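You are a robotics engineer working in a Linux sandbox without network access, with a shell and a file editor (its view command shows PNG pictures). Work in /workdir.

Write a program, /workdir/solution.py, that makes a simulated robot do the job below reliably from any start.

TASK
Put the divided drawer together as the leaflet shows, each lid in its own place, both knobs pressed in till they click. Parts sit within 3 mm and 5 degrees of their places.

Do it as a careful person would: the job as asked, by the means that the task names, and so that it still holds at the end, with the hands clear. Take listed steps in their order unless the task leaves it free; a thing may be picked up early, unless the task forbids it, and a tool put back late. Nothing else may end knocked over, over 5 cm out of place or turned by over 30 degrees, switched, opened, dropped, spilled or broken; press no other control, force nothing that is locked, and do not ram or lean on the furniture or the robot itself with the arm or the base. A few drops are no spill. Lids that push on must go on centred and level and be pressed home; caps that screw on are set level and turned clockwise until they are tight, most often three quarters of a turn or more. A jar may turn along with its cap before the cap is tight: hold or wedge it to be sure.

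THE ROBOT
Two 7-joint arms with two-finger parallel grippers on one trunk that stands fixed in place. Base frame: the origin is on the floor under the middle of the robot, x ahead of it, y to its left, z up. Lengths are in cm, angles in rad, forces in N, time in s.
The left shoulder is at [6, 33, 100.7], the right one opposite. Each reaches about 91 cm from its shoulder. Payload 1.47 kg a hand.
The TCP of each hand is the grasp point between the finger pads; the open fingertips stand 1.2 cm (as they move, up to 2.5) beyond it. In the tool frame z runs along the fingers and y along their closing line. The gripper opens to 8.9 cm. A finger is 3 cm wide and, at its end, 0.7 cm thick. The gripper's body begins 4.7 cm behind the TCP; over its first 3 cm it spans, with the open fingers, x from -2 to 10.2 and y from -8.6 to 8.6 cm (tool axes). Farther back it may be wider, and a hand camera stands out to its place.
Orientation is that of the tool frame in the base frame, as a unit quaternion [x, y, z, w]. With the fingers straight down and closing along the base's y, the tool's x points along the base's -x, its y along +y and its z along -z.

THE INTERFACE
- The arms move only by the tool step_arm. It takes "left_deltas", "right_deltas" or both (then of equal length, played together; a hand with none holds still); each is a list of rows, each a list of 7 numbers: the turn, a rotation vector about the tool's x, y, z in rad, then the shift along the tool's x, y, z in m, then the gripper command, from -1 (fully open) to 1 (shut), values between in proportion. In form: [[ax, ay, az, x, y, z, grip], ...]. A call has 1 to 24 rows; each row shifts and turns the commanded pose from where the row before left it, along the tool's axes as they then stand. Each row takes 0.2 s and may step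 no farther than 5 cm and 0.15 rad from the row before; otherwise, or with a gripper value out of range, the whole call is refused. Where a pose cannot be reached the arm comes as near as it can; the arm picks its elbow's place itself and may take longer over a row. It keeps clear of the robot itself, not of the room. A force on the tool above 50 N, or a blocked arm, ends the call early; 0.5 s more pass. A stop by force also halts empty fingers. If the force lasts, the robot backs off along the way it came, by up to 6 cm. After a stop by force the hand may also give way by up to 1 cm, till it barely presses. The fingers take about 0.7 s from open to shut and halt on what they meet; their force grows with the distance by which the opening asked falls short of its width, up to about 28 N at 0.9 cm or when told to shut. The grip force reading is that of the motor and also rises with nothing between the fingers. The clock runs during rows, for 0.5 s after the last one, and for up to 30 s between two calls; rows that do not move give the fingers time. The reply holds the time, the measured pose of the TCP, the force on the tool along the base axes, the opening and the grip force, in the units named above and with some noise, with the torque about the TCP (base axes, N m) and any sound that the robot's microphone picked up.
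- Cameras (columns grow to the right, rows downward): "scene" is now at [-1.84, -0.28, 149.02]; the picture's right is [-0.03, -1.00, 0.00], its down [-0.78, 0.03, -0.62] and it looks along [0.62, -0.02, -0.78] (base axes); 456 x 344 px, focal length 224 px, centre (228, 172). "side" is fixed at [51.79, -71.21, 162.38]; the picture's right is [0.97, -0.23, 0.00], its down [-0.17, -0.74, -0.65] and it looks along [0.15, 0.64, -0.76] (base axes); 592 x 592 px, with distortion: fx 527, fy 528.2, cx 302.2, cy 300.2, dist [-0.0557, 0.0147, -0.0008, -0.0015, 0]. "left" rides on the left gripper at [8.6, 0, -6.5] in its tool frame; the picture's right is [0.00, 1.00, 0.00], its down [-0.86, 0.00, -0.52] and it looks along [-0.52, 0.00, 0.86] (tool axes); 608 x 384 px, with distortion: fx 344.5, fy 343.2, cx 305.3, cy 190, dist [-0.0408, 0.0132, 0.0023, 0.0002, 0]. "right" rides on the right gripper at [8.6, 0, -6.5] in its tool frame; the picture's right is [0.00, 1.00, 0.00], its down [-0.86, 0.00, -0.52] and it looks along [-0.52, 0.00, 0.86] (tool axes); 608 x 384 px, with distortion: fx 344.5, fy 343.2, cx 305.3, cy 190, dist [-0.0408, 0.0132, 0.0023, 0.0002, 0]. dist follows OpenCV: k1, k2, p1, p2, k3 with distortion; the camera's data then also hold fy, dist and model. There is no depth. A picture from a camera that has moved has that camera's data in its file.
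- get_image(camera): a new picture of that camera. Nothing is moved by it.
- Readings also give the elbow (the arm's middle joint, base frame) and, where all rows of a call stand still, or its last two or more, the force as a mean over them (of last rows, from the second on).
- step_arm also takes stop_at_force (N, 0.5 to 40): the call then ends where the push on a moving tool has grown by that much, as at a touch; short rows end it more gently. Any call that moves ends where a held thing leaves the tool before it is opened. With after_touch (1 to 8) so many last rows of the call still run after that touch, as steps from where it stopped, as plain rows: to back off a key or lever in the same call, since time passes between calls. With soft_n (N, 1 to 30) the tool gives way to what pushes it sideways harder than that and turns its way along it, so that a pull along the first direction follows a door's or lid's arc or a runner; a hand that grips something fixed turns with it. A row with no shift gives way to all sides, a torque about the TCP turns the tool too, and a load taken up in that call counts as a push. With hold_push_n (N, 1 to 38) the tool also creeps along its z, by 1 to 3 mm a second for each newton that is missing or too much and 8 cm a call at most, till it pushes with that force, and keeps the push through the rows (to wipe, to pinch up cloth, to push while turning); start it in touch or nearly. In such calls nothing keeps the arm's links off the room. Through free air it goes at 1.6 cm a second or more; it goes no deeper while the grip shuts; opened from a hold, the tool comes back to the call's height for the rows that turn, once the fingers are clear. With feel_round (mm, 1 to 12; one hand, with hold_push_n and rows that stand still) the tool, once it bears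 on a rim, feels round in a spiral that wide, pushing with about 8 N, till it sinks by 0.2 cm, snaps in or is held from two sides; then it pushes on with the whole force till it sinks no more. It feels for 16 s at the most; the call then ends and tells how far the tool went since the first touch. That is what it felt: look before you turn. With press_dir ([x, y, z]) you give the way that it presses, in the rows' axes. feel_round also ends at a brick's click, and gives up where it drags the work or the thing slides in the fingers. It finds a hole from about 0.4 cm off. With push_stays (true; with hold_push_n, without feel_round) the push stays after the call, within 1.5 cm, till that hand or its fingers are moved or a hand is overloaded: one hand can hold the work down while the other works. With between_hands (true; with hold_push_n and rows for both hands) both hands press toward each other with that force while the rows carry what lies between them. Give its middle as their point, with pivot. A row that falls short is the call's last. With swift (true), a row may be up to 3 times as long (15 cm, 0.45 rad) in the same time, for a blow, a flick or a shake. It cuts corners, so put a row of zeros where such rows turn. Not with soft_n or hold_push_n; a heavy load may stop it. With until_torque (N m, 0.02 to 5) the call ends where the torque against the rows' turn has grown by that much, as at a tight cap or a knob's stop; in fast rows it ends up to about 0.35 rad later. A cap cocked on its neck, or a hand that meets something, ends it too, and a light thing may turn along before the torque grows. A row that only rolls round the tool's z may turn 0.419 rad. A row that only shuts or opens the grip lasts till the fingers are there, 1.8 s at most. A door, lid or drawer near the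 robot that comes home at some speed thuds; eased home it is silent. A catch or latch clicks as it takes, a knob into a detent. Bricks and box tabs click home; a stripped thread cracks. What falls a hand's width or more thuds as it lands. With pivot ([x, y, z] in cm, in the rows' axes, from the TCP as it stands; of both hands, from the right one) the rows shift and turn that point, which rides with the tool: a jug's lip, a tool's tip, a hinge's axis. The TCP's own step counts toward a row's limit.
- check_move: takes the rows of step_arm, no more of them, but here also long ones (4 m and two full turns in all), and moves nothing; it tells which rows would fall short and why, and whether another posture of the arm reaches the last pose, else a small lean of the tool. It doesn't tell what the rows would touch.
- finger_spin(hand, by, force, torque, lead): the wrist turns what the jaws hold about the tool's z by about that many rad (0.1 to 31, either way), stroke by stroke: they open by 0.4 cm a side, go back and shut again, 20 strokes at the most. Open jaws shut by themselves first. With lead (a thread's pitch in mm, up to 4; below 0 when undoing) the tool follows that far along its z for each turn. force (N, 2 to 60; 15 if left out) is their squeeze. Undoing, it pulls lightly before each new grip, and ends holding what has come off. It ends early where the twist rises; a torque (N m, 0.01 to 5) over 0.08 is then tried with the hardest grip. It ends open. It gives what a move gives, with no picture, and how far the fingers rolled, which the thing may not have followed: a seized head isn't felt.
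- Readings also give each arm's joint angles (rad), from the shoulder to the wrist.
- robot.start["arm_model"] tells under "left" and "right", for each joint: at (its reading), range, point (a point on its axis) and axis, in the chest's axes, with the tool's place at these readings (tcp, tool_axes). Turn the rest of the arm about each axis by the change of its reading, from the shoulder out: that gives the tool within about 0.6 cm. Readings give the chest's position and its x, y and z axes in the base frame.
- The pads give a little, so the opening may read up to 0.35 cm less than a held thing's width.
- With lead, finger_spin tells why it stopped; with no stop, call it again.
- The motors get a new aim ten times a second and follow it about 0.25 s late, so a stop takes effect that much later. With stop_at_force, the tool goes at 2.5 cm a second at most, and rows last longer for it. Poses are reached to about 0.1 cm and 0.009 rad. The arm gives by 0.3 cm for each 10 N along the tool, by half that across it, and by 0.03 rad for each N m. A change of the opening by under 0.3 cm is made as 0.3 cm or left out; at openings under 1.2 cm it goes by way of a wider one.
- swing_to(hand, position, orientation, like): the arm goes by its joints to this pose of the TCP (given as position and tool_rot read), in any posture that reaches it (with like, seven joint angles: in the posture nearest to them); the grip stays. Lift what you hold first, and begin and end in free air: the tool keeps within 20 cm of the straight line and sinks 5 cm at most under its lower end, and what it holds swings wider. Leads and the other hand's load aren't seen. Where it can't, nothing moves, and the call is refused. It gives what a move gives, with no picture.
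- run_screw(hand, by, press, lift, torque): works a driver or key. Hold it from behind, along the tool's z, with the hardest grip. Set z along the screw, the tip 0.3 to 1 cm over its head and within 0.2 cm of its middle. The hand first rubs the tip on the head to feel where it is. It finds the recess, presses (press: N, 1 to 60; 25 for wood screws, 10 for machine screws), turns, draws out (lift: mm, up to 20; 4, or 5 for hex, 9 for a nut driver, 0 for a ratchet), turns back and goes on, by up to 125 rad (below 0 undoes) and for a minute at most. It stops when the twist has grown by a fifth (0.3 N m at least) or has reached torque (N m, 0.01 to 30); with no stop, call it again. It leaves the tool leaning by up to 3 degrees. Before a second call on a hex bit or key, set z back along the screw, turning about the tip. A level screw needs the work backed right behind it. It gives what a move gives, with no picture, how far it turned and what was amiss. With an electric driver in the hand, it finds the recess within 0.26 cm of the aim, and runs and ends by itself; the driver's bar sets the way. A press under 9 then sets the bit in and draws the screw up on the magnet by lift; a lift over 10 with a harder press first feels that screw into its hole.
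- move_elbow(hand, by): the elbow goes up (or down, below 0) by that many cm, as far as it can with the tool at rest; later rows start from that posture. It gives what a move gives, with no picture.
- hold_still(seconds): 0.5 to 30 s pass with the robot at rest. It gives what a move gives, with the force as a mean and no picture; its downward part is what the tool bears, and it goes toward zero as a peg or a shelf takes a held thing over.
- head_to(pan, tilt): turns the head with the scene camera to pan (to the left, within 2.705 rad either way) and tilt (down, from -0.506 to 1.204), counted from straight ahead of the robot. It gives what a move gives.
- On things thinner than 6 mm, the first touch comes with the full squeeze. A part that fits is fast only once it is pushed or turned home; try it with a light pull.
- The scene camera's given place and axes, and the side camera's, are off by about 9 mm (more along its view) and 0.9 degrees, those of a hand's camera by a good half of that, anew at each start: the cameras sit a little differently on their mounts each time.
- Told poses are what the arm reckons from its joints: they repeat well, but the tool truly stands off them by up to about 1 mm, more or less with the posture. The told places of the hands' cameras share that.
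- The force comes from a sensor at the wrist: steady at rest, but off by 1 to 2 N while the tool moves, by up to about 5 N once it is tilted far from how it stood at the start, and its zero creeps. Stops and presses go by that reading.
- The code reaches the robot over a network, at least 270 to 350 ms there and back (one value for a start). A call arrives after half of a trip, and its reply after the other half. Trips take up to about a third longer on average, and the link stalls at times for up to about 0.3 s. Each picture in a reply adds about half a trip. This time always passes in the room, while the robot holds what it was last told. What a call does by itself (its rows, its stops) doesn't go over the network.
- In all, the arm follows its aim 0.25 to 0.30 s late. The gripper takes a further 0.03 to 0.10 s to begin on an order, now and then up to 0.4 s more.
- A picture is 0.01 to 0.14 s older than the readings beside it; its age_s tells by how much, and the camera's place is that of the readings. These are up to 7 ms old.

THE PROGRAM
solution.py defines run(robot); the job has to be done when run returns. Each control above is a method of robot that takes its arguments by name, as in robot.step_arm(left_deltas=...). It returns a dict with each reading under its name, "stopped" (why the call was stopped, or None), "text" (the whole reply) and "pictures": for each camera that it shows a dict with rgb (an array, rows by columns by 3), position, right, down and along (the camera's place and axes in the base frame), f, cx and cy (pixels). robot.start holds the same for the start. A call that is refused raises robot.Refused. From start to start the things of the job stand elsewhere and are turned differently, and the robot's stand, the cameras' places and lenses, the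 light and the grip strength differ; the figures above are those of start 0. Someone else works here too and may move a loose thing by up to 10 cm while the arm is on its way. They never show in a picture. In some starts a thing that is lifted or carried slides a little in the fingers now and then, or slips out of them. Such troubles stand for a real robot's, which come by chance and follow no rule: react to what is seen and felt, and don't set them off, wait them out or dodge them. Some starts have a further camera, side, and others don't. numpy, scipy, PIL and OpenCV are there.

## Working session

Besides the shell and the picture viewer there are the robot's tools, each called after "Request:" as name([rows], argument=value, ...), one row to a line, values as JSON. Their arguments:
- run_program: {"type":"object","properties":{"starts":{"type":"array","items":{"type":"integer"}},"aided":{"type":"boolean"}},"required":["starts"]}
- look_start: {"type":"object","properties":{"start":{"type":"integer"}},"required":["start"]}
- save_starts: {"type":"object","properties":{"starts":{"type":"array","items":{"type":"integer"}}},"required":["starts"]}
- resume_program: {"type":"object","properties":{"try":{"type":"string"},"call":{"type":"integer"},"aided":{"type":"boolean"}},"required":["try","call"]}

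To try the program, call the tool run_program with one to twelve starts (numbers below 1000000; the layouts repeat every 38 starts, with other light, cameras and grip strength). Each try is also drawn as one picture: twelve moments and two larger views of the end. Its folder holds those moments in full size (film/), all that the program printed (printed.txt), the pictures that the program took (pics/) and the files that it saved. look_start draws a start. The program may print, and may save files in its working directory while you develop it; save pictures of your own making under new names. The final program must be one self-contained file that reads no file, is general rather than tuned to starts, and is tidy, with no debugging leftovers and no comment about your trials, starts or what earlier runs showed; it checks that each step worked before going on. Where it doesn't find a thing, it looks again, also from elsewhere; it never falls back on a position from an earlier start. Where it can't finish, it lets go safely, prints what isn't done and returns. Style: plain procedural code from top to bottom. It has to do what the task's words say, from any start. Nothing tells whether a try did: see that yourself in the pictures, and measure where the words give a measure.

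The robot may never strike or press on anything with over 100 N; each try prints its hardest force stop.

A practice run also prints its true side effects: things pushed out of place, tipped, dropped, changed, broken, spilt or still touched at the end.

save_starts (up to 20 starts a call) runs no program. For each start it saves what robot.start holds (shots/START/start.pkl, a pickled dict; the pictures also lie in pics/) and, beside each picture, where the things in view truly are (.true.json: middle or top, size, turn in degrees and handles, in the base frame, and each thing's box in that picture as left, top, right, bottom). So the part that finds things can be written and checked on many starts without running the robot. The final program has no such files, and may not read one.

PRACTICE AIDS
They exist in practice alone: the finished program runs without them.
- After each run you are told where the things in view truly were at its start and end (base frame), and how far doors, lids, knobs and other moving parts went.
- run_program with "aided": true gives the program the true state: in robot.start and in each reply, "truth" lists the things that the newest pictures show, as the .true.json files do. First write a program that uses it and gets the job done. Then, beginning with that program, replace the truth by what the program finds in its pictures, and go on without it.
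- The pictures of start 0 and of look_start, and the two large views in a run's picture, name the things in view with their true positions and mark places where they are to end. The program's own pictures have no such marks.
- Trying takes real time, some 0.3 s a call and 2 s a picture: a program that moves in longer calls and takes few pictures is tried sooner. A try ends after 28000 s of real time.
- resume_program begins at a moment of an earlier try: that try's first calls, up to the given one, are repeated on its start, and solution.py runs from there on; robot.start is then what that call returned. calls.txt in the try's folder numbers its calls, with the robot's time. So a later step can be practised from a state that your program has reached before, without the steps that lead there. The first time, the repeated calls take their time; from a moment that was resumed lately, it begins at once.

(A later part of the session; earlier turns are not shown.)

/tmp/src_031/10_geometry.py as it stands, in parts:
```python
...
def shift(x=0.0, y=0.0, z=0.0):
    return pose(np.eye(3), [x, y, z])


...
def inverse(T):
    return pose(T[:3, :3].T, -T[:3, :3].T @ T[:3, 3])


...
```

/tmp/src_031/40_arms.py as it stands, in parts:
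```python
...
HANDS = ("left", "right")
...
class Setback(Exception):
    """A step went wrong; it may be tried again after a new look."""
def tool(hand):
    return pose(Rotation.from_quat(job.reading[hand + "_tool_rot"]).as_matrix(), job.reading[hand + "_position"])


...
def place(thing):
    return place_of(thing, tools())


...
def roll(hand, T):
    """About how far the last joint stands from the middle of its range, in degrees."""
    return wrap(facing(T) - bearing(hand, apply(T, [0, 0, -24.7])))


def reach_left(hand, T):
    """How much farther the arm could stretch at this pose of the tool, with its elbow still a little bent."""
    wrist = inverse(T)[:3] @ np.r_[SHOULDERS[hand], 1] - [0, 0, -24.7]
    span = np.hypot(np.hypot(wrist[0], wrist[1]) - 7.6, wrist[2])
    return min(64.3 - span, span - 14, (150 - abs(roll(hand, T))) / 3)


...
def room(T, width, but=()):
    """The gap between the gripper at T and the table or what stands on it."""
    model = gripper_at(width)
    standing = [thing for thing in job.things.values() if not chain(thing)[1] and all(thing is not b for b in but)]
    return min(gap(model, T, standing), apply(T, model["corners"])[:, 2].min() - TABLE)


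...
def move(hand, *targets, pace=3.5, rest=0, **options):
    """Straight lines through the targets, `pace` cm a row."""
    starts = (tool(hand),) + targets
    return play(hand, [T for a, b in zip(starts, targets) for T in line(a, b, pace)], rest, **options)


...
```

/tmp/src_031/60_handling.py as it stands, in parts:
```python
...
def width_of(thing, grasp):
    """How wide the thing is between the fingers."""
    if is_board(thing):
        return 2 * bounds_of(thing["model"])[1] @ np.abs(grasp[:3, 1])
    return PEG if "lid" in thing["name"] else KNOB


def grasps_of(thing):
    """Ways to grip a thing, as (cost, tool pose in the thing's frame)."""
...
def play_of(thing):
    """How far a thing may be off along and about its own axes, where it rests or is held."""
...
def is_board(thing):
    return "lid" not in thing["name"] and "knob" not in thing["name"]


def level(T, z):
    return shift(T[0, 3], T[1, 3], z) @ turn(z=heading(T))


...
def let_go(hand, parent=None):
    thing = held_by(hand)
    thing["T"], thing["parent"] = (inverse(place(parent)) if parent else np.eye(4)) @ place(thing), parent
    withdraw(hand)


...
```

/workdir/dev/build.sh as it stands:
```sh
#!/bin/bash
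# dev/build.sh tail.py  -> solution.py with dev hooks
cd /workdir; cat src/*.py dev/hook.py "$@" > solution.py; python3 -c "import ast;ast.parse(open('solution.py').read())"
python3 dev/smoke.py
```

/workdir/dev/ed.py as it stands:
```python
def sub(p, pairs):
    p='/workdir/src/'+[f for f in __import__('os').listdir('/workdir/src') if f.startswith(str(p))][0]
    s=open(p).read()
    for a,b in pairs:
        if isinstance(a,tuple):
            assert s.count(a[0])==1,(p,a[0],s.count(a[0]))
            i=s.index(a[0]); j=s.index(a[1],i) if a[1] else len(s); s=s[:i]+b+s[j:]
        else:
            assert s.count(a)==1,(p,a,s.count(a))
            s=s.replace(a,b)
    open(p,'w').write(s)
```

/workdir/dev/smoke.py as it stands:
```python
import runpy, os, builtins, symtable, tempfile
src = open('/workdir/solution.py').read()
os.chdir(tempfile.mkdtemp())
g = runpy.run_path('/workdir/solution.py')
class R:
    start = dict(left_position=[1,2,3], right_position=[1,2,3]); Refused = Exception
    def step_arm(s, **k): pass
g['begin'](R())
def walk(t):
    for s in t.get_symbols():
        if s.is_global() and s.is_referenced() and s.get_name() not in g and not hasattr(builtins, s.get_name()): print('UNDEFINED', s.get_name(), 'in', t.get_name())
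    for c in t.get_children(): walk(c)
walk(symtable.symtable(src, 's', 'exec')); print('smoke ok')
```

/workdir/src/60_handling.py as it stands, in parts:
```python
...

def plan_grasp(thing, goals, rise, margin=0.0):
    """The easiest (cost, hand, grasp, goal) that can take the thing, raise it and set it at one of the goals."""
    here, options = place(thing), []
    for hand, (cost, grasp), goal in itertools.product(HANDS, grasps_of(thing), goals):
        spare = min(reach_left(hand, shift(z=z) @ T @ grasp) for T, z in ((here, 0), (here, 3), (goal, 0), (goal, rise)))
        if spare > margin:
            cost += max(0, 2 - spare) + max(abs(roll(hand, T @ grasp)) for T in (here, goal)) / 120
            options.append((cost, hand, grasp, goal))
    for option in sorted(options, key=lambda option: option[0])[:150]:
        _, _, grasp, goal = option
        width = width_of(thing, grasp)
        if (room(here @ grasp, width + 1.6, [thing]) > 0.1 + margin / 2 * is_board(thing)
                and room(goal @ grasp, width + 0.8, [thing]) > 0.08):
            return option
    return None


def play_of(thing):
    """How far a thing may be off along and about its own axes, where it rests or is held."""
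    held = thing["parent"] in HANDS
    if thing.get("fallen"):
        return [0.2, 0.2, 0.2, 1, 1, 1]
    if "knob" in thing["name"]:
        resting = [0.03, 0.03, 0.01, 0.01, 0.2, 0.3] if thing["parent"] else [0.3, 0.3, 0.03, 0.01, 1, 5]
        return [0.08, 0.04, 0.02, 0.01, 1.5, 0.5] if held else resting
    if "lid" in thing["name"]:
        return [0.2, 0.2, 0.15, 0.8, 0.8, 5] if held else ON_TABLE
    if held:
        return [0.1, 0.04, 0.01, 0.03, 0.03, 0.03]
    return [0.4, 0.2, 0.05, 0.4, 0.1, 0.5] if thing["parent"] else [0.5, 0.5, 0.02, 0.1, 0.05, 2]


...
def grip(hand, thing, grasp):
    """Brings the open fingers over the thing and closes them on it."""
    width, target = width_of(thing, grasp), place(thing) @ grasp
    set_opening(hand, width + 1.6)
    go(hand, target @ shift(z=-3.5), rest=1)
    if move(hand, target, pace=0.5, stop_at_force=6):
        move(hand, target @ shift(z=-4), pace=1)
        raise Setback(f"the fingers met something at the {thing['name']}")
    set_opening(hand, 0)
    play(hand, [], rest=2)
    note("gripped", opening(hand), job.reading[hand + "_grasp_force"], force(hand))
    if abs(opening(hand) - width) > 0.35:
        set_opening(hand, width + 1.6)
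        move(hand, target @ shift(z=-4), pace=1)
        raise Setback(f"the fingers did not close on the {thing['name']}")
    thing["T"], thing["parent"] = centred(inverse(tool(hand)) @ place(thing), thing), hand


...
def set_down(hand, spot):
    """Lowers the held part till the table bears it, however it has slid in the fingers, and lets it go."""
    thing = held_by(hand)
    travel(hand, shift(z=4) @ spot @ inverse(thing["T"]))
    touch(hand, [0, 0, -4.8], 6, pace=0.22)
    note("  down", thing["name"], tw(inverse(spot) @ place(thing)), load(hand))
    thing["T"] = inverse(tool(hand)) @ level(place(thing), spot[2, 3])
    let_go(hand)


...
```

```bash
cd /workdir; cat > /tmp/e1.py <<'EOF'
exec(open('/workdir/dev/ed.py').read())
sub(60,[
(('def plan_grasp(thing, goals, rise, margin=0.0):','def play_of(thing):'),
'''def plan_grasp(thing, goals, rise, margin=0.0):
    """The easiest (cost, hand, grasp, goal) that can take the thing, raise it and set it at one of the goals.

    If the gripper is to keep a wider "berth" at this thing and no grasp does, the roomiest one is taken.
    """
    here, options, tight = place(thing), [], []
    for hand, (cost, grasp), goal in itertools.product(HANDS, grasps_of(thing), goals):
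        spare = min(reach_left(hand, shift(z=z) @ T @ grasp) for T, z in ((here, 0), (here, 3), (goal, 0), (goal, rise)))
        if spare > margin:
            cost += max(0, 2 - spare) + max(abs(roll(hand, T @ grasp)) for T in (here, goal)) / 120
            options.append((cost, hand, grasp, goal))
    for option in sorted(options, key=lambda option: option[0])[:150]:
        cost, _, grasp, goal = option
        width = width_of(thing, grasp)
        berth = room(here @ grasp, width + 1.6, [thing])
        if berth > 0.1 + margin / 2 * is_board(thing) and room(goal @ grasp, width + 0.8, [thing]) > 0.08:
            if berth > thing.get("berth", 0):
                return option
            tight.append((berth - 0.02 * cost, option))
    return max(tight, key=lambda entry: entry[0])[1] if tight else None


'''),
('''        move(hand, target @ shift(z=-4), pace=1)
        raise Setback(f"the fingers met something at the {thing['name']}")''',
'''        move(hand, target @ shift(z=-4), pace=1)
        thing["berth"] = room(target, width + 1.6, [thing]) + 0.3
        raise Setback(f"the fingers met something at the {thing['name']}")'''),
('''    thing["T"] = inverse(tool(hand)) @ level(place(thing), spot[2, 3])
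    let_go(hand)''',
'''    thing["T"], thing["berth"] = inverse(tool(hand)) @ level(place(thing), spot[2, 3]), 0.55 * is_board(thing)
    let_go(hand)'''),
])
EOF
python3 /tmp/e1.py; dev/build.sh dev/r0.py; cat dev/r0.py; ls runs | tail -15
```

```text
UNDEFINED k in top
smoke ok

029_start332
029_start333
029_start335
030_start202
030_start305
030_start308
030_start327
030_start330
030_start332
031_start202
031_start308
031_start320
031_start327
031_start330
031_start340
```

Request:
run_program(starts=[320,412,415,417,400,401,402,403,404,405,406,407])

```text
start 320: the program ran to its end; ended at 1736 s after 819 calls; force stops 0; side effects: none; picture: runs/032_start320/film.png
truly, at the start (base frame, cm): drawer bottom middle [74.9, 14.1, 74.5], turned -103.0 degrees; left drawer side middle [72.7, 38.5, 78.1], turned -90.0 degrees; right drawer side middle [75.7, -6.5, 78.1], turned -90.0 degrees; drawer back middle [72.0, 52.0, 77.6], turned 0.0 degrees; oak drawer front middle [72.0, 57.0, 78.1], turned 0.0 degrees; long divider middle [72.0, 47.5, 76.6], turned 0.0 degrees; long divider middle [72.0, 43.0, 76.6], turned 0.0 degrees; short divider middle [75.0, -11.0, 76.6], turned 0.0 degrees; short divider middle [75.0, -15.5, 76.6], turned 0.0 degrees; short divider middle [75.0, -20.0, 76.6], turned 0.0 degrees; short divider middle [75.0, -24.5, 76.6], turned 0.0 degrees; walnut lid middle [64.7, -33.4, 75.3], turned 112.0 degrees; maple lid middle [78.6, -37.5, 75.3], turned 55.0 degrees; cherry lid middle [59.3, 28.0, 75.3], turned -178.0 degrees; walnut knob middle [58.1, 2.1, 76.9], turned -90.0 degrees; walnut knob middle [58.1, -3.1, 76.9], turned -90.0 degrees
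truly, at the end (base frame, cm): drawer bottom middle [74.1, 20.4, 74.5], turned -91.0 degrees; left drawer side middle [74.5, 33.6, 77.5], turned -91.0 degrees; right drawer side middle [74.2, 7.1, 77.5], turned -91.0 degrees; drawer back middle [81.8, 20.2, 78.0], turned -91.0 degrees; oak drawer front middle [65.1, 20.6, 77.5], turned -91.0 degrees; long divider middle [76.3, 20.3, 77.0], turned -91.0 degrees; long divider middle [71.1, 20.4, 77.0], turned -91.0 degrees; short divider middle [73.8, 28.2, 77.0], turned -1.0 degrees; short divider middle [73.7, 23.0, 77.0], turned 179.0 degrees; short divider middle [73.7, 17.8, 77.0], turned -1.0 degrees; short divider middle [73.6, 12.6, 77.0], turned -1.0 degrees; walnut lid middle [73.8, 25.5, 79.6], turned 179.0 degrees; maple lid middle [73.7, 20.4, 79.6], turned 89.0 degrees; cherry lid middle [73.6, 15.1, 79.6], turned 179.0 degrees; walnut knob middle [63.5, 25.8, 77.8], turned -91.0 degrees; walnut knob middle [63.4, 15.4, 77.8], turned -91.0 degrees
The drawer is put together.

start 412: the program ran to its end; ended at 2034 s after 943 calls; force stops 0; side effects: none; picture: runs/032_start412/film.png
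truly, at the start (base frame, cm): drawer bottom middle [68.2, 5.3, 74.5], turned 79.0 degrees; left drawer side middle [72.7, 23.5, 78.1], turned -90.0 degrees; right drawer side middle [75.7, -21.5, 78.1], turned -90.0 degrees; drawer back middle [72.0, 37.0, 77.6], turned 0.0 degrees; oak drawer front middle [72.0, 42.0, 78.1], turned 0.0 degrees; long divider middle [72.0, 32.5, 76.6], turned 0.0 degrees; long divider middle [72.0, 28.0, 76.6], turned 0.0 degrees; short divider middle [75.0, -26.0, 76.6], turned 0.0 degrees; short divider middle [75.0, -30.5, 76.6], turned 0.0 degrees; short divider middle [75.0, -35.0, 76.6], turned 0.0 degrees; short divider middle [75.0, -39.5, 76.6], turned 0.0 degrees; walnut lid middle [63.0, -47.7, 75.3], turned -83.0 degrees; maple lid middle [72.3, -14.3, 75.3], turned -21.0 degrees; cherry lid middle [59.0, -25.8, 75.3], turned 40.0 degrees; walnut knob middle [58.1, -12.9, 76.9], turned -90.0 degrees; walnut knob middle [58.1, -18.1, 76.9], turned -90.0 degrees
truly, at the end (base frame, cm): drawer bottom middle [74.2, 5.1, 74.5], turned 87.0 degrees; left drawer side middle [75.1, 18.3, 77.5], turned -93.0 degrees; right drawer side middle [73.9, -8.2, 77.5], turned -93.0 degrees; drawer back middle [81.8, 4.6, 78.0], turned -93.0 degrees; oak drawer front middle [65.3, 5.5, 77.5], turned -93.0 degrees; long divider middle [76.4, 4.9, 77.0], turned -93.0 degrees; long divider middle [71.2, 5.2, 77.0], turned -93.0 degrees; short divider middle [74.2, 12.8, 77.0], turned -3.0 degrees; short divider middle [73.9, 7.6, 77.0], turned -3.0 degrees; short divider middle [73.7, 2.5, 77.0], turned -3.0 degrees; short divider middle [73.5, -2.7, 77.0], turned -3.0 degrees; walnut lid middle [74.1, 10.2, 79.6], turned -3.0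 degrees; maple lid middle [73.8, 5.0, 79.6], turned -3.0 degrees; cherry lid middle [73.6, -0.1, 79.6], turned -3.0 degrees; walnut knob middle [63.4, 0.4, 77.8], turned -93.0 degrees; walnut knob middle [63.9, 10.8, 77.8], turned -93.0 degrees
The drawer is put together.

start 415: the program ran to its end; ended at 1733 s after 805 calls; force stops 0; side effects: none; picture: runs/032_start415/film.png
truly, at the start (base frame, cm): drawer bottom middle [70.0, 7.0, 74.5], turned 8.0 degrees; left drawer side middle [62.7, 23.5, 78.1], turned -90.0 degrees; right drawer side middle [65.7, -21.5, 78.1], turned -90.0 degrees; drawer back middle [62.0, 37.0, 77.6], turned 0.0 degrees; oak drawer front middle [62.0, 42.0, 78.1], turned 0.0 degrees; long divider middle [62.0, 32.5, 76.6], turned 0.0 degrees; long divider middle [62.0, 28.0, 76.6], turned 0.0 degrees; short divider middle [65.0, -26.0, 76.6], turned 0.0 degrees; short divider middle [65.0, -30.5, 76.6], turned 0.0 degrees; short divider middle [65.0, -35.0, 76.6], turned 0.0 degrees; short divider middle [65.0, -39.5, 76.6], turned 0.0 degrees; walnut lid middle [58.9, -50.4, 75.3], turned 102.0 degrees; maple lid middle [51.2, -25.3, 75.3], turned 167.0 degrees; cherry lid middle [46.4, -34.1, 75.3], turned 37.0 degrees; walnut knob middle [48.1, -12.9, 76.9], turned -90.0 degrees; walnut knob middle [48.1, -18.1, 76.9], turned -90.0 degrees
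truly, at the end (base frame, cm): drawer bottom middle [63.9, 5.6, 74.5], turned -91.0 degrees; left drawer side middle [64.3, 18.8, 77.5], turned -91.0 degrees; right drawer side middle [64.0, -7.7, 77.5], turned -91.0 degrees; drawer back middle [71.5, 5.5, 78.0], turned -91.0 degrees; oak drawer front middle [54.9, 5.7, 77.5], turned -91.0 degrees; long divider middle [66.1, 5.6, 77.0], turned -90.0 degrees; long divider middle [60.9, 5.6, 77.0], turned -90.0 degrees; short divider middle [63.6, 13.4, 77.0], turned -1.0 degrees; short divider middle [63.5, 8.2, 77.0], turned -1.0 degrees; short divider middle [63.5, 3.0, 77.0], turned -1.0 degrees; short divider middle [63.4, -2.2, 77.0], turned -1.0 degrees; walnut lid middle [63.5, 10.8, 79.6], turned 89.0 degrees; maple lid middle [63.5, 5.6, 79.6], turned 179.0 degrees; cherry lid middle [63.4, 0.4, 79.6], turned -1.0 degrees; walnut knob middle [53.2, 0.5, 77.8], turned -91.0 degrees; walnut knob middle [53.3, 10.9, 77.8], turned -91.0 degrees
The drawer is put together.

start 417: the program ran to its end; ended at 1690 s after 812 calls; force stops 0; side effects: none; picture: runs/032_start417/film.png
truly, at the start (base frame, cm): drawer bottom middle [57.5, 3.3, 74.5], turned -56.0 degrees; left drawer side middle [62.7, 23.5, 78.1], turned -90.0 degrees; right drawer side middle [65.7, -21.5, 78.1], turned -90.0 degrees; drawer back middle [62.0, 37.0, 77.6], turned 0.0 degrees; oak drawer front middle [62.0, 42.0, 78.1], turned 0.0 degrees; long divider middle [62.0, 32.5, 76.6], turned 0.0 degrees; long divider middle [62.0, 28.0, 76.6], turned 0.0 degrees; short divider middle [65.0, -26.0, 76.6], turned 0.0 degrees; short divider middle [65.0, -30.5, 76.6], turned 0.0 degrees; short divider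 middle [65.0, -35.0, 76.6], turned 0.0 degrees; short divider middle [65.0, -39.5, 76.6], turned 0.0 degrees; walnut lid middle [48.9, -32.6, 75.3], turned -111.0 degrees; maple lid middle [49.2, -42.1, 75.3], turned -127.0 degrees; cherry lid middle [49.0, -24.5, 75.3], turned -85.0 degrees; walnut knob middle [48.1, -12.9, 76.9], turned -90.0 degrees; walnut knob middle [48.1, -18.1, 76.9], turned -90.0 degrees
truly, at the end (base frame, cm): drawer bottom middle [63.4, 7.5, 74.5], turned -89.0 degrees; left drawer side middle [63.5, 20.7, 77.5], turned -90.0 degrees; right drawer side middle [63.9, -5.8, 77.5], turned -90.0 degrees; drawer back middle [71.1, 7.5, 78.0], turned -89.0 degrees; oak drawer front middle [54.4, 7.4, 77.5], turned -89.0 degrees; long divider middle [65.6, 7.5, 77.0], turned -89.0 degrees; long divider middle [60.4, 7.4, 77.0], turned -89.0 degrees; short divider middle [62.9, 15.3, 77.0], turned 0.0 degrees; short divider middle [63.0, 10.1, 77.0], turned 0.0 degrees; short divider middle [63.1, 4.9, 77.0], turned 0.0 degrees; short divider middle [63.1, -0.3, 77.0], turned 0.0 degrees; walnut lid middle [62.9, 12.7, 79.6], turned 1.0 degrees; maple lid middle [63.0, 7.4, 79.6], turned -90.0 degrees; cherry lid middle [63.1, 2.3, 79.6], turned -89.0 degrees; walnut knob middle [52.9, 2.2, 77.8], turned -89.0 degrees; walnut knob middle [52.7, 12.6, 77.8], turned -89.0 degrees
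The drawer is put together.

start 400: the program ran to its end; ended at 1486 s after 731 calls; force stops 0; side effects: none; picture: runs/032_start400/film.png
truly, at the start (base frame, cm): drawer bottom middle [41.6, 9.8, 74.5], turned 96.0 degrees; left drawer side middle [47.7, 28.5, 78.1], turned -90.0 degrees; right drawer side middle [50.7, -16.5, 78.1], turned -90.0 degrees; drawer back middle [47.0, 42.0, 77.6], turned 0.0 degrees; oak drawer front middle [47.0, 47.0, 78.1], turned 0.0 degrees; long divider middle [47.0, 37.5, 76.6], turned 0.0 degrees; long divider middle [47.0, 33.0, 76.6], turned 0.0 degrees; short divider middle [50.0, -21.0, 76.6], turned 0.0 degrees; short divider middle [50.0, -25.5, 76.6], turned 0.0 degrees; short divider middle [50.0, -30.0, 76.6], turned 0.0 degrees; short divider middle [50.0, -34.5, 76.6], turned 0.0 degrees; walnut lid middle [35.8, -38.1, 75.3], turned 59.0 degrees; maple lid middle [58.4, -44.8, 75.3], turned -165.0 degrees; cherry lid middle [56.1, -8.4, 75.3], turned 150.0 degrees; walnut knob middle [33.1, -7.9, 76.9], turned -90.0 degrees; walnut knob middle [33.1, -13.1, 76.9], turned -90.0 degrees
truly, at the end (base frame, cm): drawer bottom middle [49.4, 10.6, 74.5], turned 90.0 degrees; left drawer side middle [49.7, 23.9, 77.5], turned -90.0 degrees; right drawer side middle [49.7, -2.6, 77.5], turned -90.0 degrees; drawer back middle [57.1, 10.7, 78.0], turned -90.0 degrees; oak drawer front middle [40.4, 10.6, 77.5], turned -90.0 degrees; long divider middle [51.6, 10.7, 77.0], turned -90.0 degrees; long divider middle [46.4, 10.6, 77.0], turned -90.0 degrees; short divider middle [49.0, 18.4, 77.0], turned 0.0 degrees; short divider middle [49.0, 13.2, 77.0], turned 0.0 degrees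; short divider middle [49.0, 8.0, 77.0], turned 0.0 degrees; short divider middle [49.0, 2.8, 77.0], turned 0.0 degrees; walnut lid middle [49.0, 15.9, 79.6], turned -180.0 degrees; maple lid middle [49.0, 10.7, 79.6], turned -90.0 degrees; cherry lid middle [49.0, 5.5, 79.6], turned -180.0 degrees; walnut knob middle [38.8, 5.4, 77.8], turned -90.0 degrees; walnut knob middle [38.8, 15.8, 77.8], turned -90.0 degrees
The drawer is put together.

start 401: the program ran to its end; ended at 1588 s after 780 calls; force stops 0; side effects: none; picture: runs/032_start401/film.png
truly, at the start (base frame, cm): drawer bottom middle [62.2, 10.1, 74.5], turned 153.0 degrees; left drawer side middle [62.7, 28.5, 78.1], turned -90.0 degrees; right drawer side middle [65.7, -16.5, 78.1], turned -90.0 degrees; drawer back middle [62.0, 42.0, 77.6], turned 0.0 degrees; oak drawer front middle [62.0, 47.0, 78.1], turned 0.0 degrees; long divider middle [62.0, 37.5, 76.6], turned 0.0 degrees; long divider middle [62.0, 33.0, 76.6], turned 0.0 degrees; short divider middle [65.0, -21.0, 76.6], turned 0.0 degrees; short divider middle [65.0, -25.5, 76.6], turned 0.0 degrees; short divider middle [65.0, -30.0, 76.6], turned 0.0 degrees; short divider middle [65.0, -34.5, 76.6], turned 0.0 degrees; walnut lid middle [62.2, -43.6, 75.3], turned 125.0 degrees; maple lid middle [54.4, -43.1, 75.3], turned -180.0 degrees; cherry lid middle [45.3, -28.9, 75.3], turned -45.0 degrees; walnut knob middle [48.1, -7.9, 76.9], turned -90.0 degrees; walnut knob middle [48.1, -13.1, 76.9], turned -90.0 degrees
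truly, at the end (base frame, cm): drawer bottom middle [64.1, 10.3, 74.5], turned 89.0 degrees; left drawer side middle [64.6, 23.5, 77.5], turned -91.0 degrees; right drawer side middle [64.2, -3.0, 77.5], turned -91.0 degrees; drawer back middle [71.7, 10.1, 78.0], turned -91.0 degrees; oak drawer front middle [55.1, 10.5, 77.5], turned -91.0 degrees; long divider middle [66.3, 10.2, 77.0], turned -91.0 degrees; long divider middle [61.1, 10.3, 77.0], turned -91.0 degrees; short divider middle [63.8, 18.1, 77.0], turned -1.0 degrees; short divider middle [63.7, 12.9, 77.0], turned -1.0 degrees; short divider middle [63.7, 7.7, 77.0], turned -1.0 degrees; short divider middle [63.6, 2.5, 77.0], turned -1.0 degrees; walnut lid middle [63.8, 15.5, 79.6], turned 179.0 degrees; maple lid middle [63.7, 10.3, 79.6], turned 179.0 degrees; cherry lid middle [63.6, 5.0, 79.6], turned -91.0 degrees; walnut knob middle [53.4, 5.3, 77.8], turned -91.0 degrees; walnut knob middle [53.6, 15.7, 77.8], turned -91.0 degrees
The drawer is put together.

start 402: the program ran to its end; ended at 1631 s after 786 calls; force stops 0; side effects: none; picture: runs/032_start402/film.png
truly, at the start (base frame, cm): drawer bottom middle [80.3, 5.8, 74.5], turned -99.0 degrees; left drawer side middle [67.7, 28.5, 78.1], turned -90.0 degrees; right drawer side middle [70.7, -16.5, 78.1], turned -90.0 degrees; drawer back middle [67.0, 42.0, 77.6], turned 0.0 degrees; oak drawer front middle [67.0, 47.0, 78.1], turned 0.0 degrees; long divider middle [67.0, 37.5, 76.6], turned 0.0 degrees; long divider middle [67.0, 33.0, 76.6], turned 0.0 degrees; short divider middle [70.0, -21.0, 76.6], turned 0.0 degrees; short divider middle [70.0, -25.5, 76.6], turned 0.0 degrees; short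 divider middle [70.0, -30.0, 76.6], turned 0.0 degrees; short divider middle [70.0, -34.5, 76.6], turned 0.0 degrees; walnut lid middle [54.5, 6.3, 75.3], turned 65.0 degrees; maple lid middle [56.6, -22.8, 75.3], turned 65.0 degrees; cherry lid middle [63.9, 8.2, 75.3], turned 45.0 degrees; walnut knob middle [53.1, -7.9, 76.9], turned -90.0 degrees; walnut knob middle [53.1, -13.1, 76.9], turned -90.0 degrees
truly, at the end (base frame, cm): drawer bottom middle [69.3, 10.7, 74.5], turned -89.0 degrees; left drawer side middle [69.4, 24.0, 77.5], turned -89.0 degrees; right drawer side middle [69.7, -2.5, 77.5], turned -90.0 degrees; drawer back middle [76.9, 10.8, 78.0], turned -89.0 degrees; oak drawer front middle [60.3, 10.7, 77.5], turned -89.0 degrees; long divider middle [71.5, 10.8, 77.0], turned -89.0 degrees; long divider middle [66.3, 10.7, 77.0], turned -89.0 degrees; short divider middle [68.8, 18.6, 77.0], turned 1.0 degrees; short divider middle [68.9, 13.4, 77.0], turned 1.0 degrees; short divider middle [68.9, 8.2, 77.0], turned 1.0 degrees; short divider middle [69.0, 3.0, 77.0], turned 1.0 degrees; walnut lid middle [68.8, 15.9, 79.6], turned 1.0 degrees; maple lid middle [68.9, 10.7, 79.6], turned 91.0 degrees; cherry lid middle [68.9, 5.5, 79.6], turned 91.0 degrees; walnut knob middle [58.7, 5.5, 77.8], turned -89.0 degrees; walnut knob middle [58.6, 15.9, 77.8], turned -89.0 degrees
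The drawer is put together.

start 403: the program ran to its end; ended at 1988 s after 928 calls; force stops 0; side effects: none; picture: runs/032_start403/film.png
truly, at the start (base frame, cm): drawer bottom middle [63.8, 7.9, 74.5], turned 19.0 degrees; left drawer side middle [62.7, 23.5, 78.1], turned -90.0 degrees; right drawer side middle [65.7, -21.5, 78.1], turned -90.0 degrees; drawer back middle [62.0, 37.0, 77.6], turned 0.0 degrees; oak drawer front middle [62.0, 42.0, 78.1], turned 0.0 degrees; long divider middle [62.0, 32.5, 76.6], turned 0.0 degrees; long divider middle [62.0, 28.0, 76.6], turned 0.0 degrees; short divider middle [65.0, -26.0, 76.6], turned 0.0 degrees; short divider middle [65.0, -30.5, 76.6], turned 0.0 degrees; short divider middle [65.0, -35.0, 76.6], turned 0.0 degrees; short divider middle [65.0, -39.5, 76.6], turned 0.0 degrees; walnut lid middle [65.9, -48.7, 75.3], turned -142.0 degrees; maple lid middle [44.8, -30.6, 75.3], turned -83.0 degrees; cherry lid middle [51.5, -47.6, 75.3], turned 161.0 degrees; walnut knob middle [48.1, -12.9, 76.9], turned -90.0 degrees; walnut knob middle [48.1, -18.1, 76.9], turned -90.0 degrees
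truly, at the end (base frame, cm): drawer bottom middle [63.8, 5.9, 74.5], turned 89.0 degrees; left drawer side middle [64.4, 19.2, 77.5], turned -91.0 degrees; right drawer side middle [63.8, -7.3, 77.5], turned -91.0 degrees; drawer back middle [71.5, 5.8, 78.0], turned -91.0 degrees; oak drawer front middle [54.9, 6.1, 77.5], turned -91.0 degrees; long divider middle [66.0, 5.9, 77.0], turned -91.0 degrees; long divider middle [60.8, 6.0, 77.0], turned -91.0 degrees; short divider middle [63.6, 13.8, 77.0], turned -1.0 degrees; short divider middle [63.5, 8.6, 77.0], turned -1.0 degrees; short divider middle [63.4, 3.4, 77.0], turned -1.0 degrees; short divider middle [63.3, -1.8, 77.0], turned 179.0 degrees; walnut lid middle [63.5, 11.2, 79.6], turned -91.0 degrees; maple lid middle [63.4, 5.9, 79.6], turned -91.0 degrees; cherry lid middle [63.3, 0.7, 79.6], turned 179.0 degrees; walnut knob middle [53.1, 1.0, 77.8], turned -91.0 degrees; walnut knob middle [53.3, 11.4, 77.8], turned -91.0 degrees
The drawer is put together.

start 404: the program ran to its end; ended at 1861 s after 882 calls; force stops 0; side effects: none; picture: runs/032_start404/film.png
truly, at the start (base frame, cm): drawer bottom middle [50.8, 7.6, 74.5], turned -121.0 degrees; left drawer side middle [57.7, 28.5, 78.1], turned -90.0 degrees; right drawer side middle [60.7, -16.5, 78.1], turned -90.0 degrees; drawer back middle [57.0, 42.0, 77.6], turned 0.0 degrees; oak drawer front middle [57.0, 47.0, 78.1], turned 0.0 degrees; long divider middle [57.0, 37.5, 76.6], turned 0.0 degrees; long divider middle [57.0, 33.0, 76.6], turned 0.0 degrees; short divider middle [60.0, -21.0, 76.6], turned 0.0 degrees; short divider middle [60.0, -25.5, 76.6], turned 0.0 degrees; short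 divider middle [60.0, -30.0, 76.6], turned 0.0 degrees; short divider middle [60.0, -34.5, 76.6], turned 0.0 degrees; walnut lid middle [44.1, -41.1, 75.3], turned -149.0 degrees; maple lid middle [62.7, -47.8, 75.3], turned 144.0 degrees; cherry lid middle [70.2, -4.3, 75.3], turned -76.0 degrees; walnut knob middle [43.1, -7.9, 76.9], turned -90.0 degrees; walnut knob middle [43.1, -13.1, 76.9], turned -90.0 degrees
truly, at the end (base frame, cm): drawer bottom middle [58.9, 12.4, 74.5], turned -88.0 degrees; left drawer side middle [58.5, 25.6, 77.5], turned -89.0 degrees; right drawer side middle [59.6, -0.8, 77.5], turned -89.0 degrees; drawer back middle [66.4, 12.6, 78.0], turned -88.0 degrees; oak drawer front middle [49.8, 12.2, 77.5], turned -88.0 degrees; long divider middle [61.0, 12.4, 77.0], turned -88.0 degrees; long divider middle [55.8, 12.3, 77.0], turned -88.0 degrees; short divider middle [58.1, 20.2, 77.0], turned 1.0 degrees; short divider middle [58.3, 15.0, 77.0], turned 1.0 degrees; short divider middle [58.5, 9.8, 77.0], turned 1.0 degrees; short divider middle [58.7, 4.6, 77.0], turned 1.0 degrees; walnut lid middle [58.2, 17.6, 79.6], turned -88.0 degrees; maple lid middle [58.4, 12.4, 79.6], turned -88.0 degrees; cherry lid middle [58.6, 7.1, 79.6], turned 2.0 degrees; walnut knob middle [48.3, 6.9, 77.8], turned -88.0 degrees; walnut knob middle [47.9, 17.3, 77.8], turned -88.0 degrees
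The drawer is put together.

start 405: the program ran to its end; ended at 1584 s after 758 calls; force stops 0; side effects: none; picture: runs/032_start405/film.png
truly, at the start (base frame, cm): drawer bottom middle [68.1, 4.1, 74.5], turned 72.0 degrees; left drawer side middle [62.7, 23.5, 78.1], turned -90.0 degrees; right drawer side middle [65.7, -21.5, 78.1], turned -90.0 degrees; drawer back middle [62.0, 37.0, 77.6], turned 0.0 degrees; oak drawer front middle [62.0, 42.0, 78.1], turned 0.0 degrees; long divider middle [62.0, 32.5, 76.6], turned 0.0 degrees; long divider middle [62.0, 28.0, 76.6], turned 0.0 degrees; short divider middle [65.0, -26.0, 76.6], turned 0.0 degrees; short divider middle [65.0, -30.5, 76.6], turned 0.0 degrees; short divider middle [65.0, -35.0, 76.6], turned 0.0 degrees; short divider middle [65.0, -39.5, 76.6], turned 0.0 degrees; walnut lid middle [48.7, -28.9, 75.3], turned -170.0 degrees; maple lid middle [51.5, -36.4, 75.3], turned 0.0 degrees; cherry lid middle [52.3, -51.2, 75.3], turned 141.0 degrees; walnut knob middle [48.1, -12.9, 76.9], turned -90.0 degrees; walnut knob middle [48.1, -18.1, 76.9], turned -90.0 degrees
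truly, at the end (base frame, cm): drawer bottom middle [64.7, 5.6, 74.5], turned 90.0 degrees; left drawer side middle [65.0, 18.9, 77.5], turned -90.0 degrees; right drawer side middle [65.0, -7.6, 77.5], turned -90.0 degrees; drawer back middle [72.4, 5.6, 78.0], turned -90.0 degrees; oak drawer front middle [55.8, 5.6, 77.5], turned -90.0 degrees; long divider middle [66.9, 5.6, 77.0], turned -90.0 degrees; long divider middle [61.7, 5.6, 77.0], turned -90.0 degrees; short divider middle [64.3, 13.4, 77.0], turned 0.0 degrees; short divider middle [64.3, 8.2, 77.0], turned 0.0 degrees; short divider middle [64.3, 3.0, 77.0], turned 0.0 degrees; short divider middle [64.3, -2.2, 77.0], turned 0.0 degrees; walnut lid middle [64.3, 10.8, 79.6], turned 180.0 degrees; maple lid middle [64.3, 5.6, 79.6], turned 0.0 degrees; cherry lid middle [64.3, 0.4, 79.6], turned 180.0 degrees; walnut knob middle [54.1, 0.4, 77.8], turned -90.0 degrees; walnut knob middle [54.1, 10.8, 77.8], turned -90.0 degrees
The drawer is put together.

start 406: the program ran to its end; ended at 1560 s after 754 calls; force stops 0; side effects: none; picture: runs/032_start406/film.png
truly, at the start (base frame, cm): drawer bottom middle [66.6, 15.7, 74.5], turned -170.0 degrees; left drawer side middle [62.7, 38.5, 78.1], turned -90.0 degrees; right drawer side middle [65.7, -6.5, 78.1], turned -90.0 degrees; drawer back middle [62.0, 52.0, 77.6], turned 0.0 degrees; oak drawer front middle [62.0, 57.0, 78.1], turned 0.0 degrees; long divider middle [62.0, 47.5, 76.6], turned 0.0 degrees; long divider middle [62.0, 43.0, 76.6], turned 0.0 degrees; short divider middle [65.0, -11.0, 76.6], turned 0.0 degrees; short divider middle [65.0, -15.5, 76.6], turned 0.0 degrees; short divider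 middle [65.0, -20.0, 76.6], turned 0.0 degrees; short divider middle [65.0, -24.5, 76.6], turned 0.0 degrees; walnut lid middle [57.1, -34.2, 75.3], turned -44.0 degrees; maple lid middle [47.4, -30.3, 75.3], turned -57.0 degrees; cherry lid middle [49.3, -12.7, 75.3], turned -154.0 degrees; walnut knob middle [48.1, 2.1, 76.9], turned -90.0 degrees; walnut knob middle [48.1, -3.1, 76.9], turned -90.0 degrees
truly, at the end (base frame, cm): drawer bottom middle [64.5, 20.2, 74.5], turned 89.0 degrees; left drawer side middle [65.1, 33.4, 77.5], turned -92.0 degrees; right drawer side middle [64.5, 6.9, 77.5], turned -92.0 degrees; drawer back middle [72.2, 19.9, 78.0], turned -91.0 degrees; oak drawer front middle [55.5, 20.5, 77.5], turned -91.0 degrees; long divider middle [66.7, 20.1, 77.0], turned -91.0 degrees; long divider middle [61.5, 20.2, 77.0], turned -91.0 degrees; short divider middle [64.3, 28.0, 77.0], turned -2.0 degrees; short divider middle [64.2, 22.8, 77.0], turned -2.0 degrees; short divider middle [64.0, 17.6, 77.0], turned -2.0 degrees; short divider middle [63.9, 12.4, 77.0], turned -2.0 degrees; walnut lid middle [64.3, 25.4, 79.6], turned -2.0 degrees; maple lid middle [64.1, 20.1, 79.6], turned -2.0 degrees; cherry lid middle [64.0, 15.0, 79.6], turned -92.0 degrees; walnut knob middle [54.0, 25.7, 77.8], turned -91.0 degrees; walnut knob middle [53.8, 15.3, 77.8], turned -91.0 degrees
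The drawer is put together.

start 407: the program ran to its end; ended at 1531 s after 768 calls; force stops 0; side effects: none; picture: runs/032_start407/film.png
truly, at the start (base frame, cm): drawer bottom middle [70.6, -0.9, 74.5], turned -90.0 degrees; left drawer side middle [62.7, 23.5, 78.1], turned -90.0 degrees; right drawer side middle [65.7, -21.5, 78.1], turned -90.0 degrees; drawer back middle [62.0, 37.0, 77.6], turned 0.0 degrees; oak drawer front middle [62.0, 42.0, 78.1], turned 0.0 degrees; long divider middle [62.0, 32.5, 76.6], turned 0.0 degrees; long divider middle [62.0, 28.0, 76.6], turned 0.0 degrees; short divider middle [65.0, -26.0, 76.6], turned 0.0 degrees; short divider middle [65.0, -30.5, 76.6], turned 0.0 degrees; short divider middle [65.0, -35.0, 76.6], turned 0.0 degrees; short divider middle [65.0, -39.5, 76.6], turned 0.0 degrees; walnut lid middle [58.1, -47.9, 75.3], turned -17.0 degrees; maple lid middle [46.2, -32.9, 75.3], turned -28.0 degrees; cherry lid middle [47.2, -3.9, 75.3], turned 171.0 degrees; walnut knob middle [48.1, -12.9, 76.9], turned -90.0 degrees; walnut knob middle [48.1, -18.1, 76.9], turned -90.0 degrees
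truly, at the end (base frame, cm): drawer bottom middle [63.9, 6.8, 74.5], turned -88.0 degrees; left drawer side middle [63.5, 20.1, 77.5], turned -88.0 degrees; right drawer side middle [64.7, -6.4, 77.5], turned -88.0 degrees; drawer back middle [71.5, 7.1, 78.0], turned -88.0 degrees; oak drawer front middle [54.9, 6.5, 77.5], turned -87.0 degrees; long divider middle [66.1, 6.9, 77.0], turned -87.0 degrees; long divider middle [60.9, 6.7, 77.0], turned -87.0 degrees; short divider middle [63.1, 14.6, 77.0], turned 2.0 degrees; short divider middle [63.4, 9.4, 77.0], turned 2.0 degrees; short divider middle [63.6, 4.2, 77.0], turned 2.0 degrees; short divider middle [63.8, -1.0, 77.0], turned 2.0 degrees; walnut lid middle [63.2, 12.0, 79.6], turned 92.0 degrees; maple lid middle [63.5, 6.8, 79.6], turned 2.0 degrees; cherry lid middle [63.7, 1.6, 79.6], turned -178.0 degrees; walnut knob middle [53.4, 1.3, 77.8], turned -87.0 degrees; walnut knob middle [53.0, 11.7, 77.8], turned -87.0 degrees
The drawer is put together.
```

```bash
cd /workdir; for d in runs/032_*; do echo "== $d"; grep -E "DROPP|FOUND|SETBACK|STAND|DRAW|HAND|PUT DOWN|SLID|STOP.*left the" $d/log.txt | sed 's/  */ /g; s/\[ /[/g' | cut -c1-150; done; cp -r src /tmp/src_032
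```

```text
== runs/032_start320
[84] STOP step_arm stopped in row 3 (left hand): the held thing left the tool; the commanded pose is now the measured one
[100] STOP step_arm stopped in row 3 (left hand): the held thing left the tool; the commanded pose is now the measured one
[508] SETBACK the short divider 3 is not where it was
[522] FOUND short divider 3 [75.007 -19.917 74.677 0.105 -0.049 0.132] from [75.027 -19.922 74.614 0.071 -0.031 0.091]
== runs/032_start400
[85] STOP step_arm stopped in row 3 (left hand): the held thing left the tool; the commanded pose is now the measured one
== runs/032_start401
[87] STOP step_arm stopped in row 3 (left hand): the held thing left the tool; the commanded pose is now the measured one
[409] SLID short divider 2 [-0.024 -0.004 -0.27 0. -0.142 0.028]
[605] SETBACK the walnut lid is not where it was
== runs/032_start402
[117] STOP step_arm stopped in row 3 (left hand): the held thing left the tool; the commanded pose is now the measured one
[148] SLID left side [0.088 0.075 -1.332 -0.017 0.133 -0.081]
[150] SLID left side [-0.131 -0.084 -1.116 0.011 -0.363 0.062]
== runs/032_start403
[72] STOP step_arm stopped in row 3 (left hand): the held thing left the tool; the commanded pose is now the measured one
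[89] STOP step_arm stopped in row 3 (right hand): the held thing left the tool; the commanded pose is now the measured one
[106] STOP step_arm stopped in row 3 (right hand): the held thing left the tool; the commanded pose is now the measured one
[124] STOP step_arm stopped in row 3 (left hand): the held thing left the tool; the commanded pose is now the measured one
[296] SLID long divider 1 [0.012 0.007 -0.342 0.011 0.146 -0.044]
[505] STOP step_arm stopped in row 5 (right hand): the held thing left the tool; the commanded pose is now the measured one
[505] SETBACK the right arm was stopped: stopped in row 5 (right hand): the held thing left the tool; the commanded pose is now the measured one
[516] FOUND short divider 3 [64.693 -35.055 74.62 4.248 -0.282 0.081] from [65.03 -28.065 82.696 -0.458 0.22 0.229]
[516] STAND UP short divider 3 right 0.6 [0. 0. 3.467 180. 0. 0. ]
[527] PUT DOWN short divider 3 right [55.054 -20.007 74. 0. 0. 90. ]
[539] FOUND short divider 3 [55.116 -20.067 74.199 -0.324 0.162 89.901] from [55.105 -19.967 74. -0. 0. 89.919]
[618] STOP step_arm stopped in row 8 (right hand): the held thing left the tool; the commanded pose is now the measured one
[618] SETBACK the right arm was stopped: stopped in row 8 (right hand): the held thing left the tool; the commanded pose is now the measured one
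[628] FOUND short divider 4 [64.976 -29.79 76.396 -90.071 1.015 -0.903] from [63.96 -20.426 82.505 -0.114 0.058 -0.344]
[628] STAND UP short divider 4 right 4.0 [0. -1.389 2. -90. -0. -0. ]
[639] HAND OVER right [49.92 0.177 93.586 -43.946 11.775 -28.428] [-0.009 -1.323 2. -90. -0.256 0.256] [5.614 0. 3.967 180. 0. 0. ] 20.973 8.48
[653] PUT DOWN short divider 4 left [62.554 -12.507 74. 0. 0. 180. ]
[668] FOUND short divider 4 [62.642 -12.427 74.188 0.19 0.857 -179.582] from [62.681 -12.524 74. 0. -0. -179.656]
== runs/032_start404
[287] STOP step_arm stopped in row 11 (left hand): the held thing left the tool; the commanded pose is now the measured one
[287] SETBACK the left arm was stopped: stopped in row 11 (left hand): the held thing left the tool; the commanded pose is now the measured one
[297] FOUND long divider 2 [57.077 33.359 76.018 0.224 -0.07 -35.503] from [55.479 31.281 82.63 -0.136 0.09 -51.799]
[297] STAND UP long divider 2 left 0.6 [0. 0. 3.467 180. 0. 0. ]
[307] PUT DOWN long divider 2 left [47.103 40.448 74. 0. 0. 90. ]
[319] FOUND long divider 2 [47.175 40.521 74.042 0.148 0.22 89.937] from [47.18 40.493 74. 0. 0. 90. ]
[499] STOP step_arm stopped in row 15 (right hand): the held thing left the tool; the commanded pose is now the measured one
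[499] SETBACK the right arm was stopped: stopped in row 15 (right hand): the held thing left the tool; the commanded pose is now the measured one
[509] FOUND short divider 3 [53.452 -0.36 81.301 -91.032 -0.567 0.791] from [52.751 3.97 82.349 0. -0.384 0.344]
[509] STAND UP short divider 3 right 4.0 [-3.275 -1.389 2. -90. -0. -0. ]
[518] SETBACK the fingers met something at the short divider 3
[528] FOUND short divider 3 [53.538 -0.374 81.357 -91.583 -0.967 0.536] from [53.443 -0.376 81.246 -90.724 -0.262 0.829]
[528] STAND UP short divider 3 right 4.0 [-3.275 -1.389 2. -90. -0. -0. ]
[538] HAND OVER right [47.183 -1.08 93.586 -42.616 17.652 -42.616] [-3.033 -1.384 2. -90. -0.206 0.206] [2.807 0. 3.967 180. 0. 0. ] 16.367 8.193
[552] PUT DOWN short divider 3 left [47.103 35.948 74. 0. 0. 90. ]
[564] FOUND short divider 3 [47.23 36.131 74.041 -0.053 0.237 89.979] from [47.198 35.991 74. 0. -0. 90.162]
[646] SLID short divider 4 [-0.003 0.01 -0.254 -0. -0.131 0.022]
== runs/032_start405
[71] STOP step_arm stopped in row 3 (left hand): the held thing left the tool; the commanded pose is now the measured one
[656] SETBACK the drawer does not slide back
== runs/032_start406
[105] STOP step_arm stopped in row 3 (left hand): the held thing left the tool; the commanded pose is now the measured one
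== runs/032_start407
[80] STOP step_arm stopped in row 3 (right hand): the held thing left the tool; the commanded pose is now the measured one
[95] STOP step_arm stopped in row 3 (right hand): the held thing left the tool; the commanded pose is now the measured one
[258] SLID long divider 1 [-0.015 -0.014 -0.399 -0.002 0.103 0.006]
[299] SLID long divider 2 [0.017 -0.009 -0.91 -0.001 0.115 0.051]
[401] SLID short divider 2 [-0.011 -0.01 -0.88 0.001 0.051 0.056]
[465] SLID short divider 3 [-0.042 0.008 -1.235 -0.001 -0.016 -0.005]
== runs/032_start412
[69] STOP step_arm stopped in row 3 (left hand): the held thing left the tool; the commanded pose is now the measured one
[226] SETBACK the front does not sit in its place
[278] SETBACK the front does not sit in its place
[291] FOUND front [55.001 5.047 74.006 -0.186 -0.096 -90.311] from [55.146 5.108 74.079 0.518 -0.146 -90.374]
[347] SETBACK the front does not sit in its place
[359] FOUND front [55.316 5.183 74.003 0.512 -0.62 -91.66 ] from [55.244 5.206 74.05 -0.207 0.038 -91.631]
[377] SLID front [-0.005 0.014 -0.34 0. 0.053 -0.239]
[433] SLID long divider 1 [-0.018 -0.014 -0.973 0.004 -0.241 -0.077]
[514] SLID short divider 1 [0.041 0.022 -0.309 0.007 0.05 0.019]
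[577] SLID short divider 2 [0.034 0.06 -0.614 0.005 0.08 0.024]
[643] SLID short divider 3 [0.055 0.041 -0.294 0.013 0.032 0.063]
[647] SLID short divider 3 [0.018 -0. -1.242 0.019 0.089 -0.031]
[711] SLID short divider 4 [-0.051 0.084 -1.226 0.004 -0.123 -0.081]
== runs/032_start415
[86] STOP step_arm stopped in row 3 (left hand): the held thing left the tool; the commanded pose is now the measured one
[149] STOP step_arm stopped in row 3 (left hand): the held thing left the tool; the commanded pose is now the measured one
== runs/032_start417
[80] STOP step_arm stopped in row 3 (left hand): the held thing left the tool; the commanded pose is now the measured one
[314] SLID short divider 1 [-0.025 -0.005 -0.543 -0.008 -0.003 0.021]
[316] SLID short divider 1 [-0.036 -0.029 -0.276 0.02 -0.183 0.045]
[380] STOP step_arm stopped in row 13 (right hand): the held thing left the tool; the commanded pose is now the measured one
[380] SETBACK the right arm was stopped: stopped in row 13 (right hand): the held thing left the tool; the commanded pose is now the measured one
[391] FOUND short divider 2 [60.886 -6.909 81.263 -89.297 0.58 -0.582] from [58.514 1.823 82.532 -0.114 0.064 -1.146]
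[391] STAND UP short divider 2 left 4.0 [3.275 -1.389 2. -90. -0. -0. ]
[401] HAND OVER left [52.547 1.337 93.586 -15.539 57.991 -140.001] [3.257 -1.413 2. -90. 0.015 -0.015] [-2.807 -0. 3.967 0. 180. 0. ] 9.249 8.268
[416] PUT DOWN short divider 2 right [55.06 -20.031 74. 0. 0. 90. ]
[428] FOUND short divider 2 [55.127 -19.96 74.13 0.013 -0.331 89.778] from [55.142 -19.919 74. -0. 0. 89.675]
[447] SLID short divider 2 [-0.031 -0.041 -0.328 0.036 -0.155 0.099]
[512] SLID short divider 3 [-0.023 -0.027 -0.236 0.011 -0.153 0.05 ]
[577] SLID short divider 4 [-0.033 -0.029 -0.294 0.015 -0.179 0.111]
```

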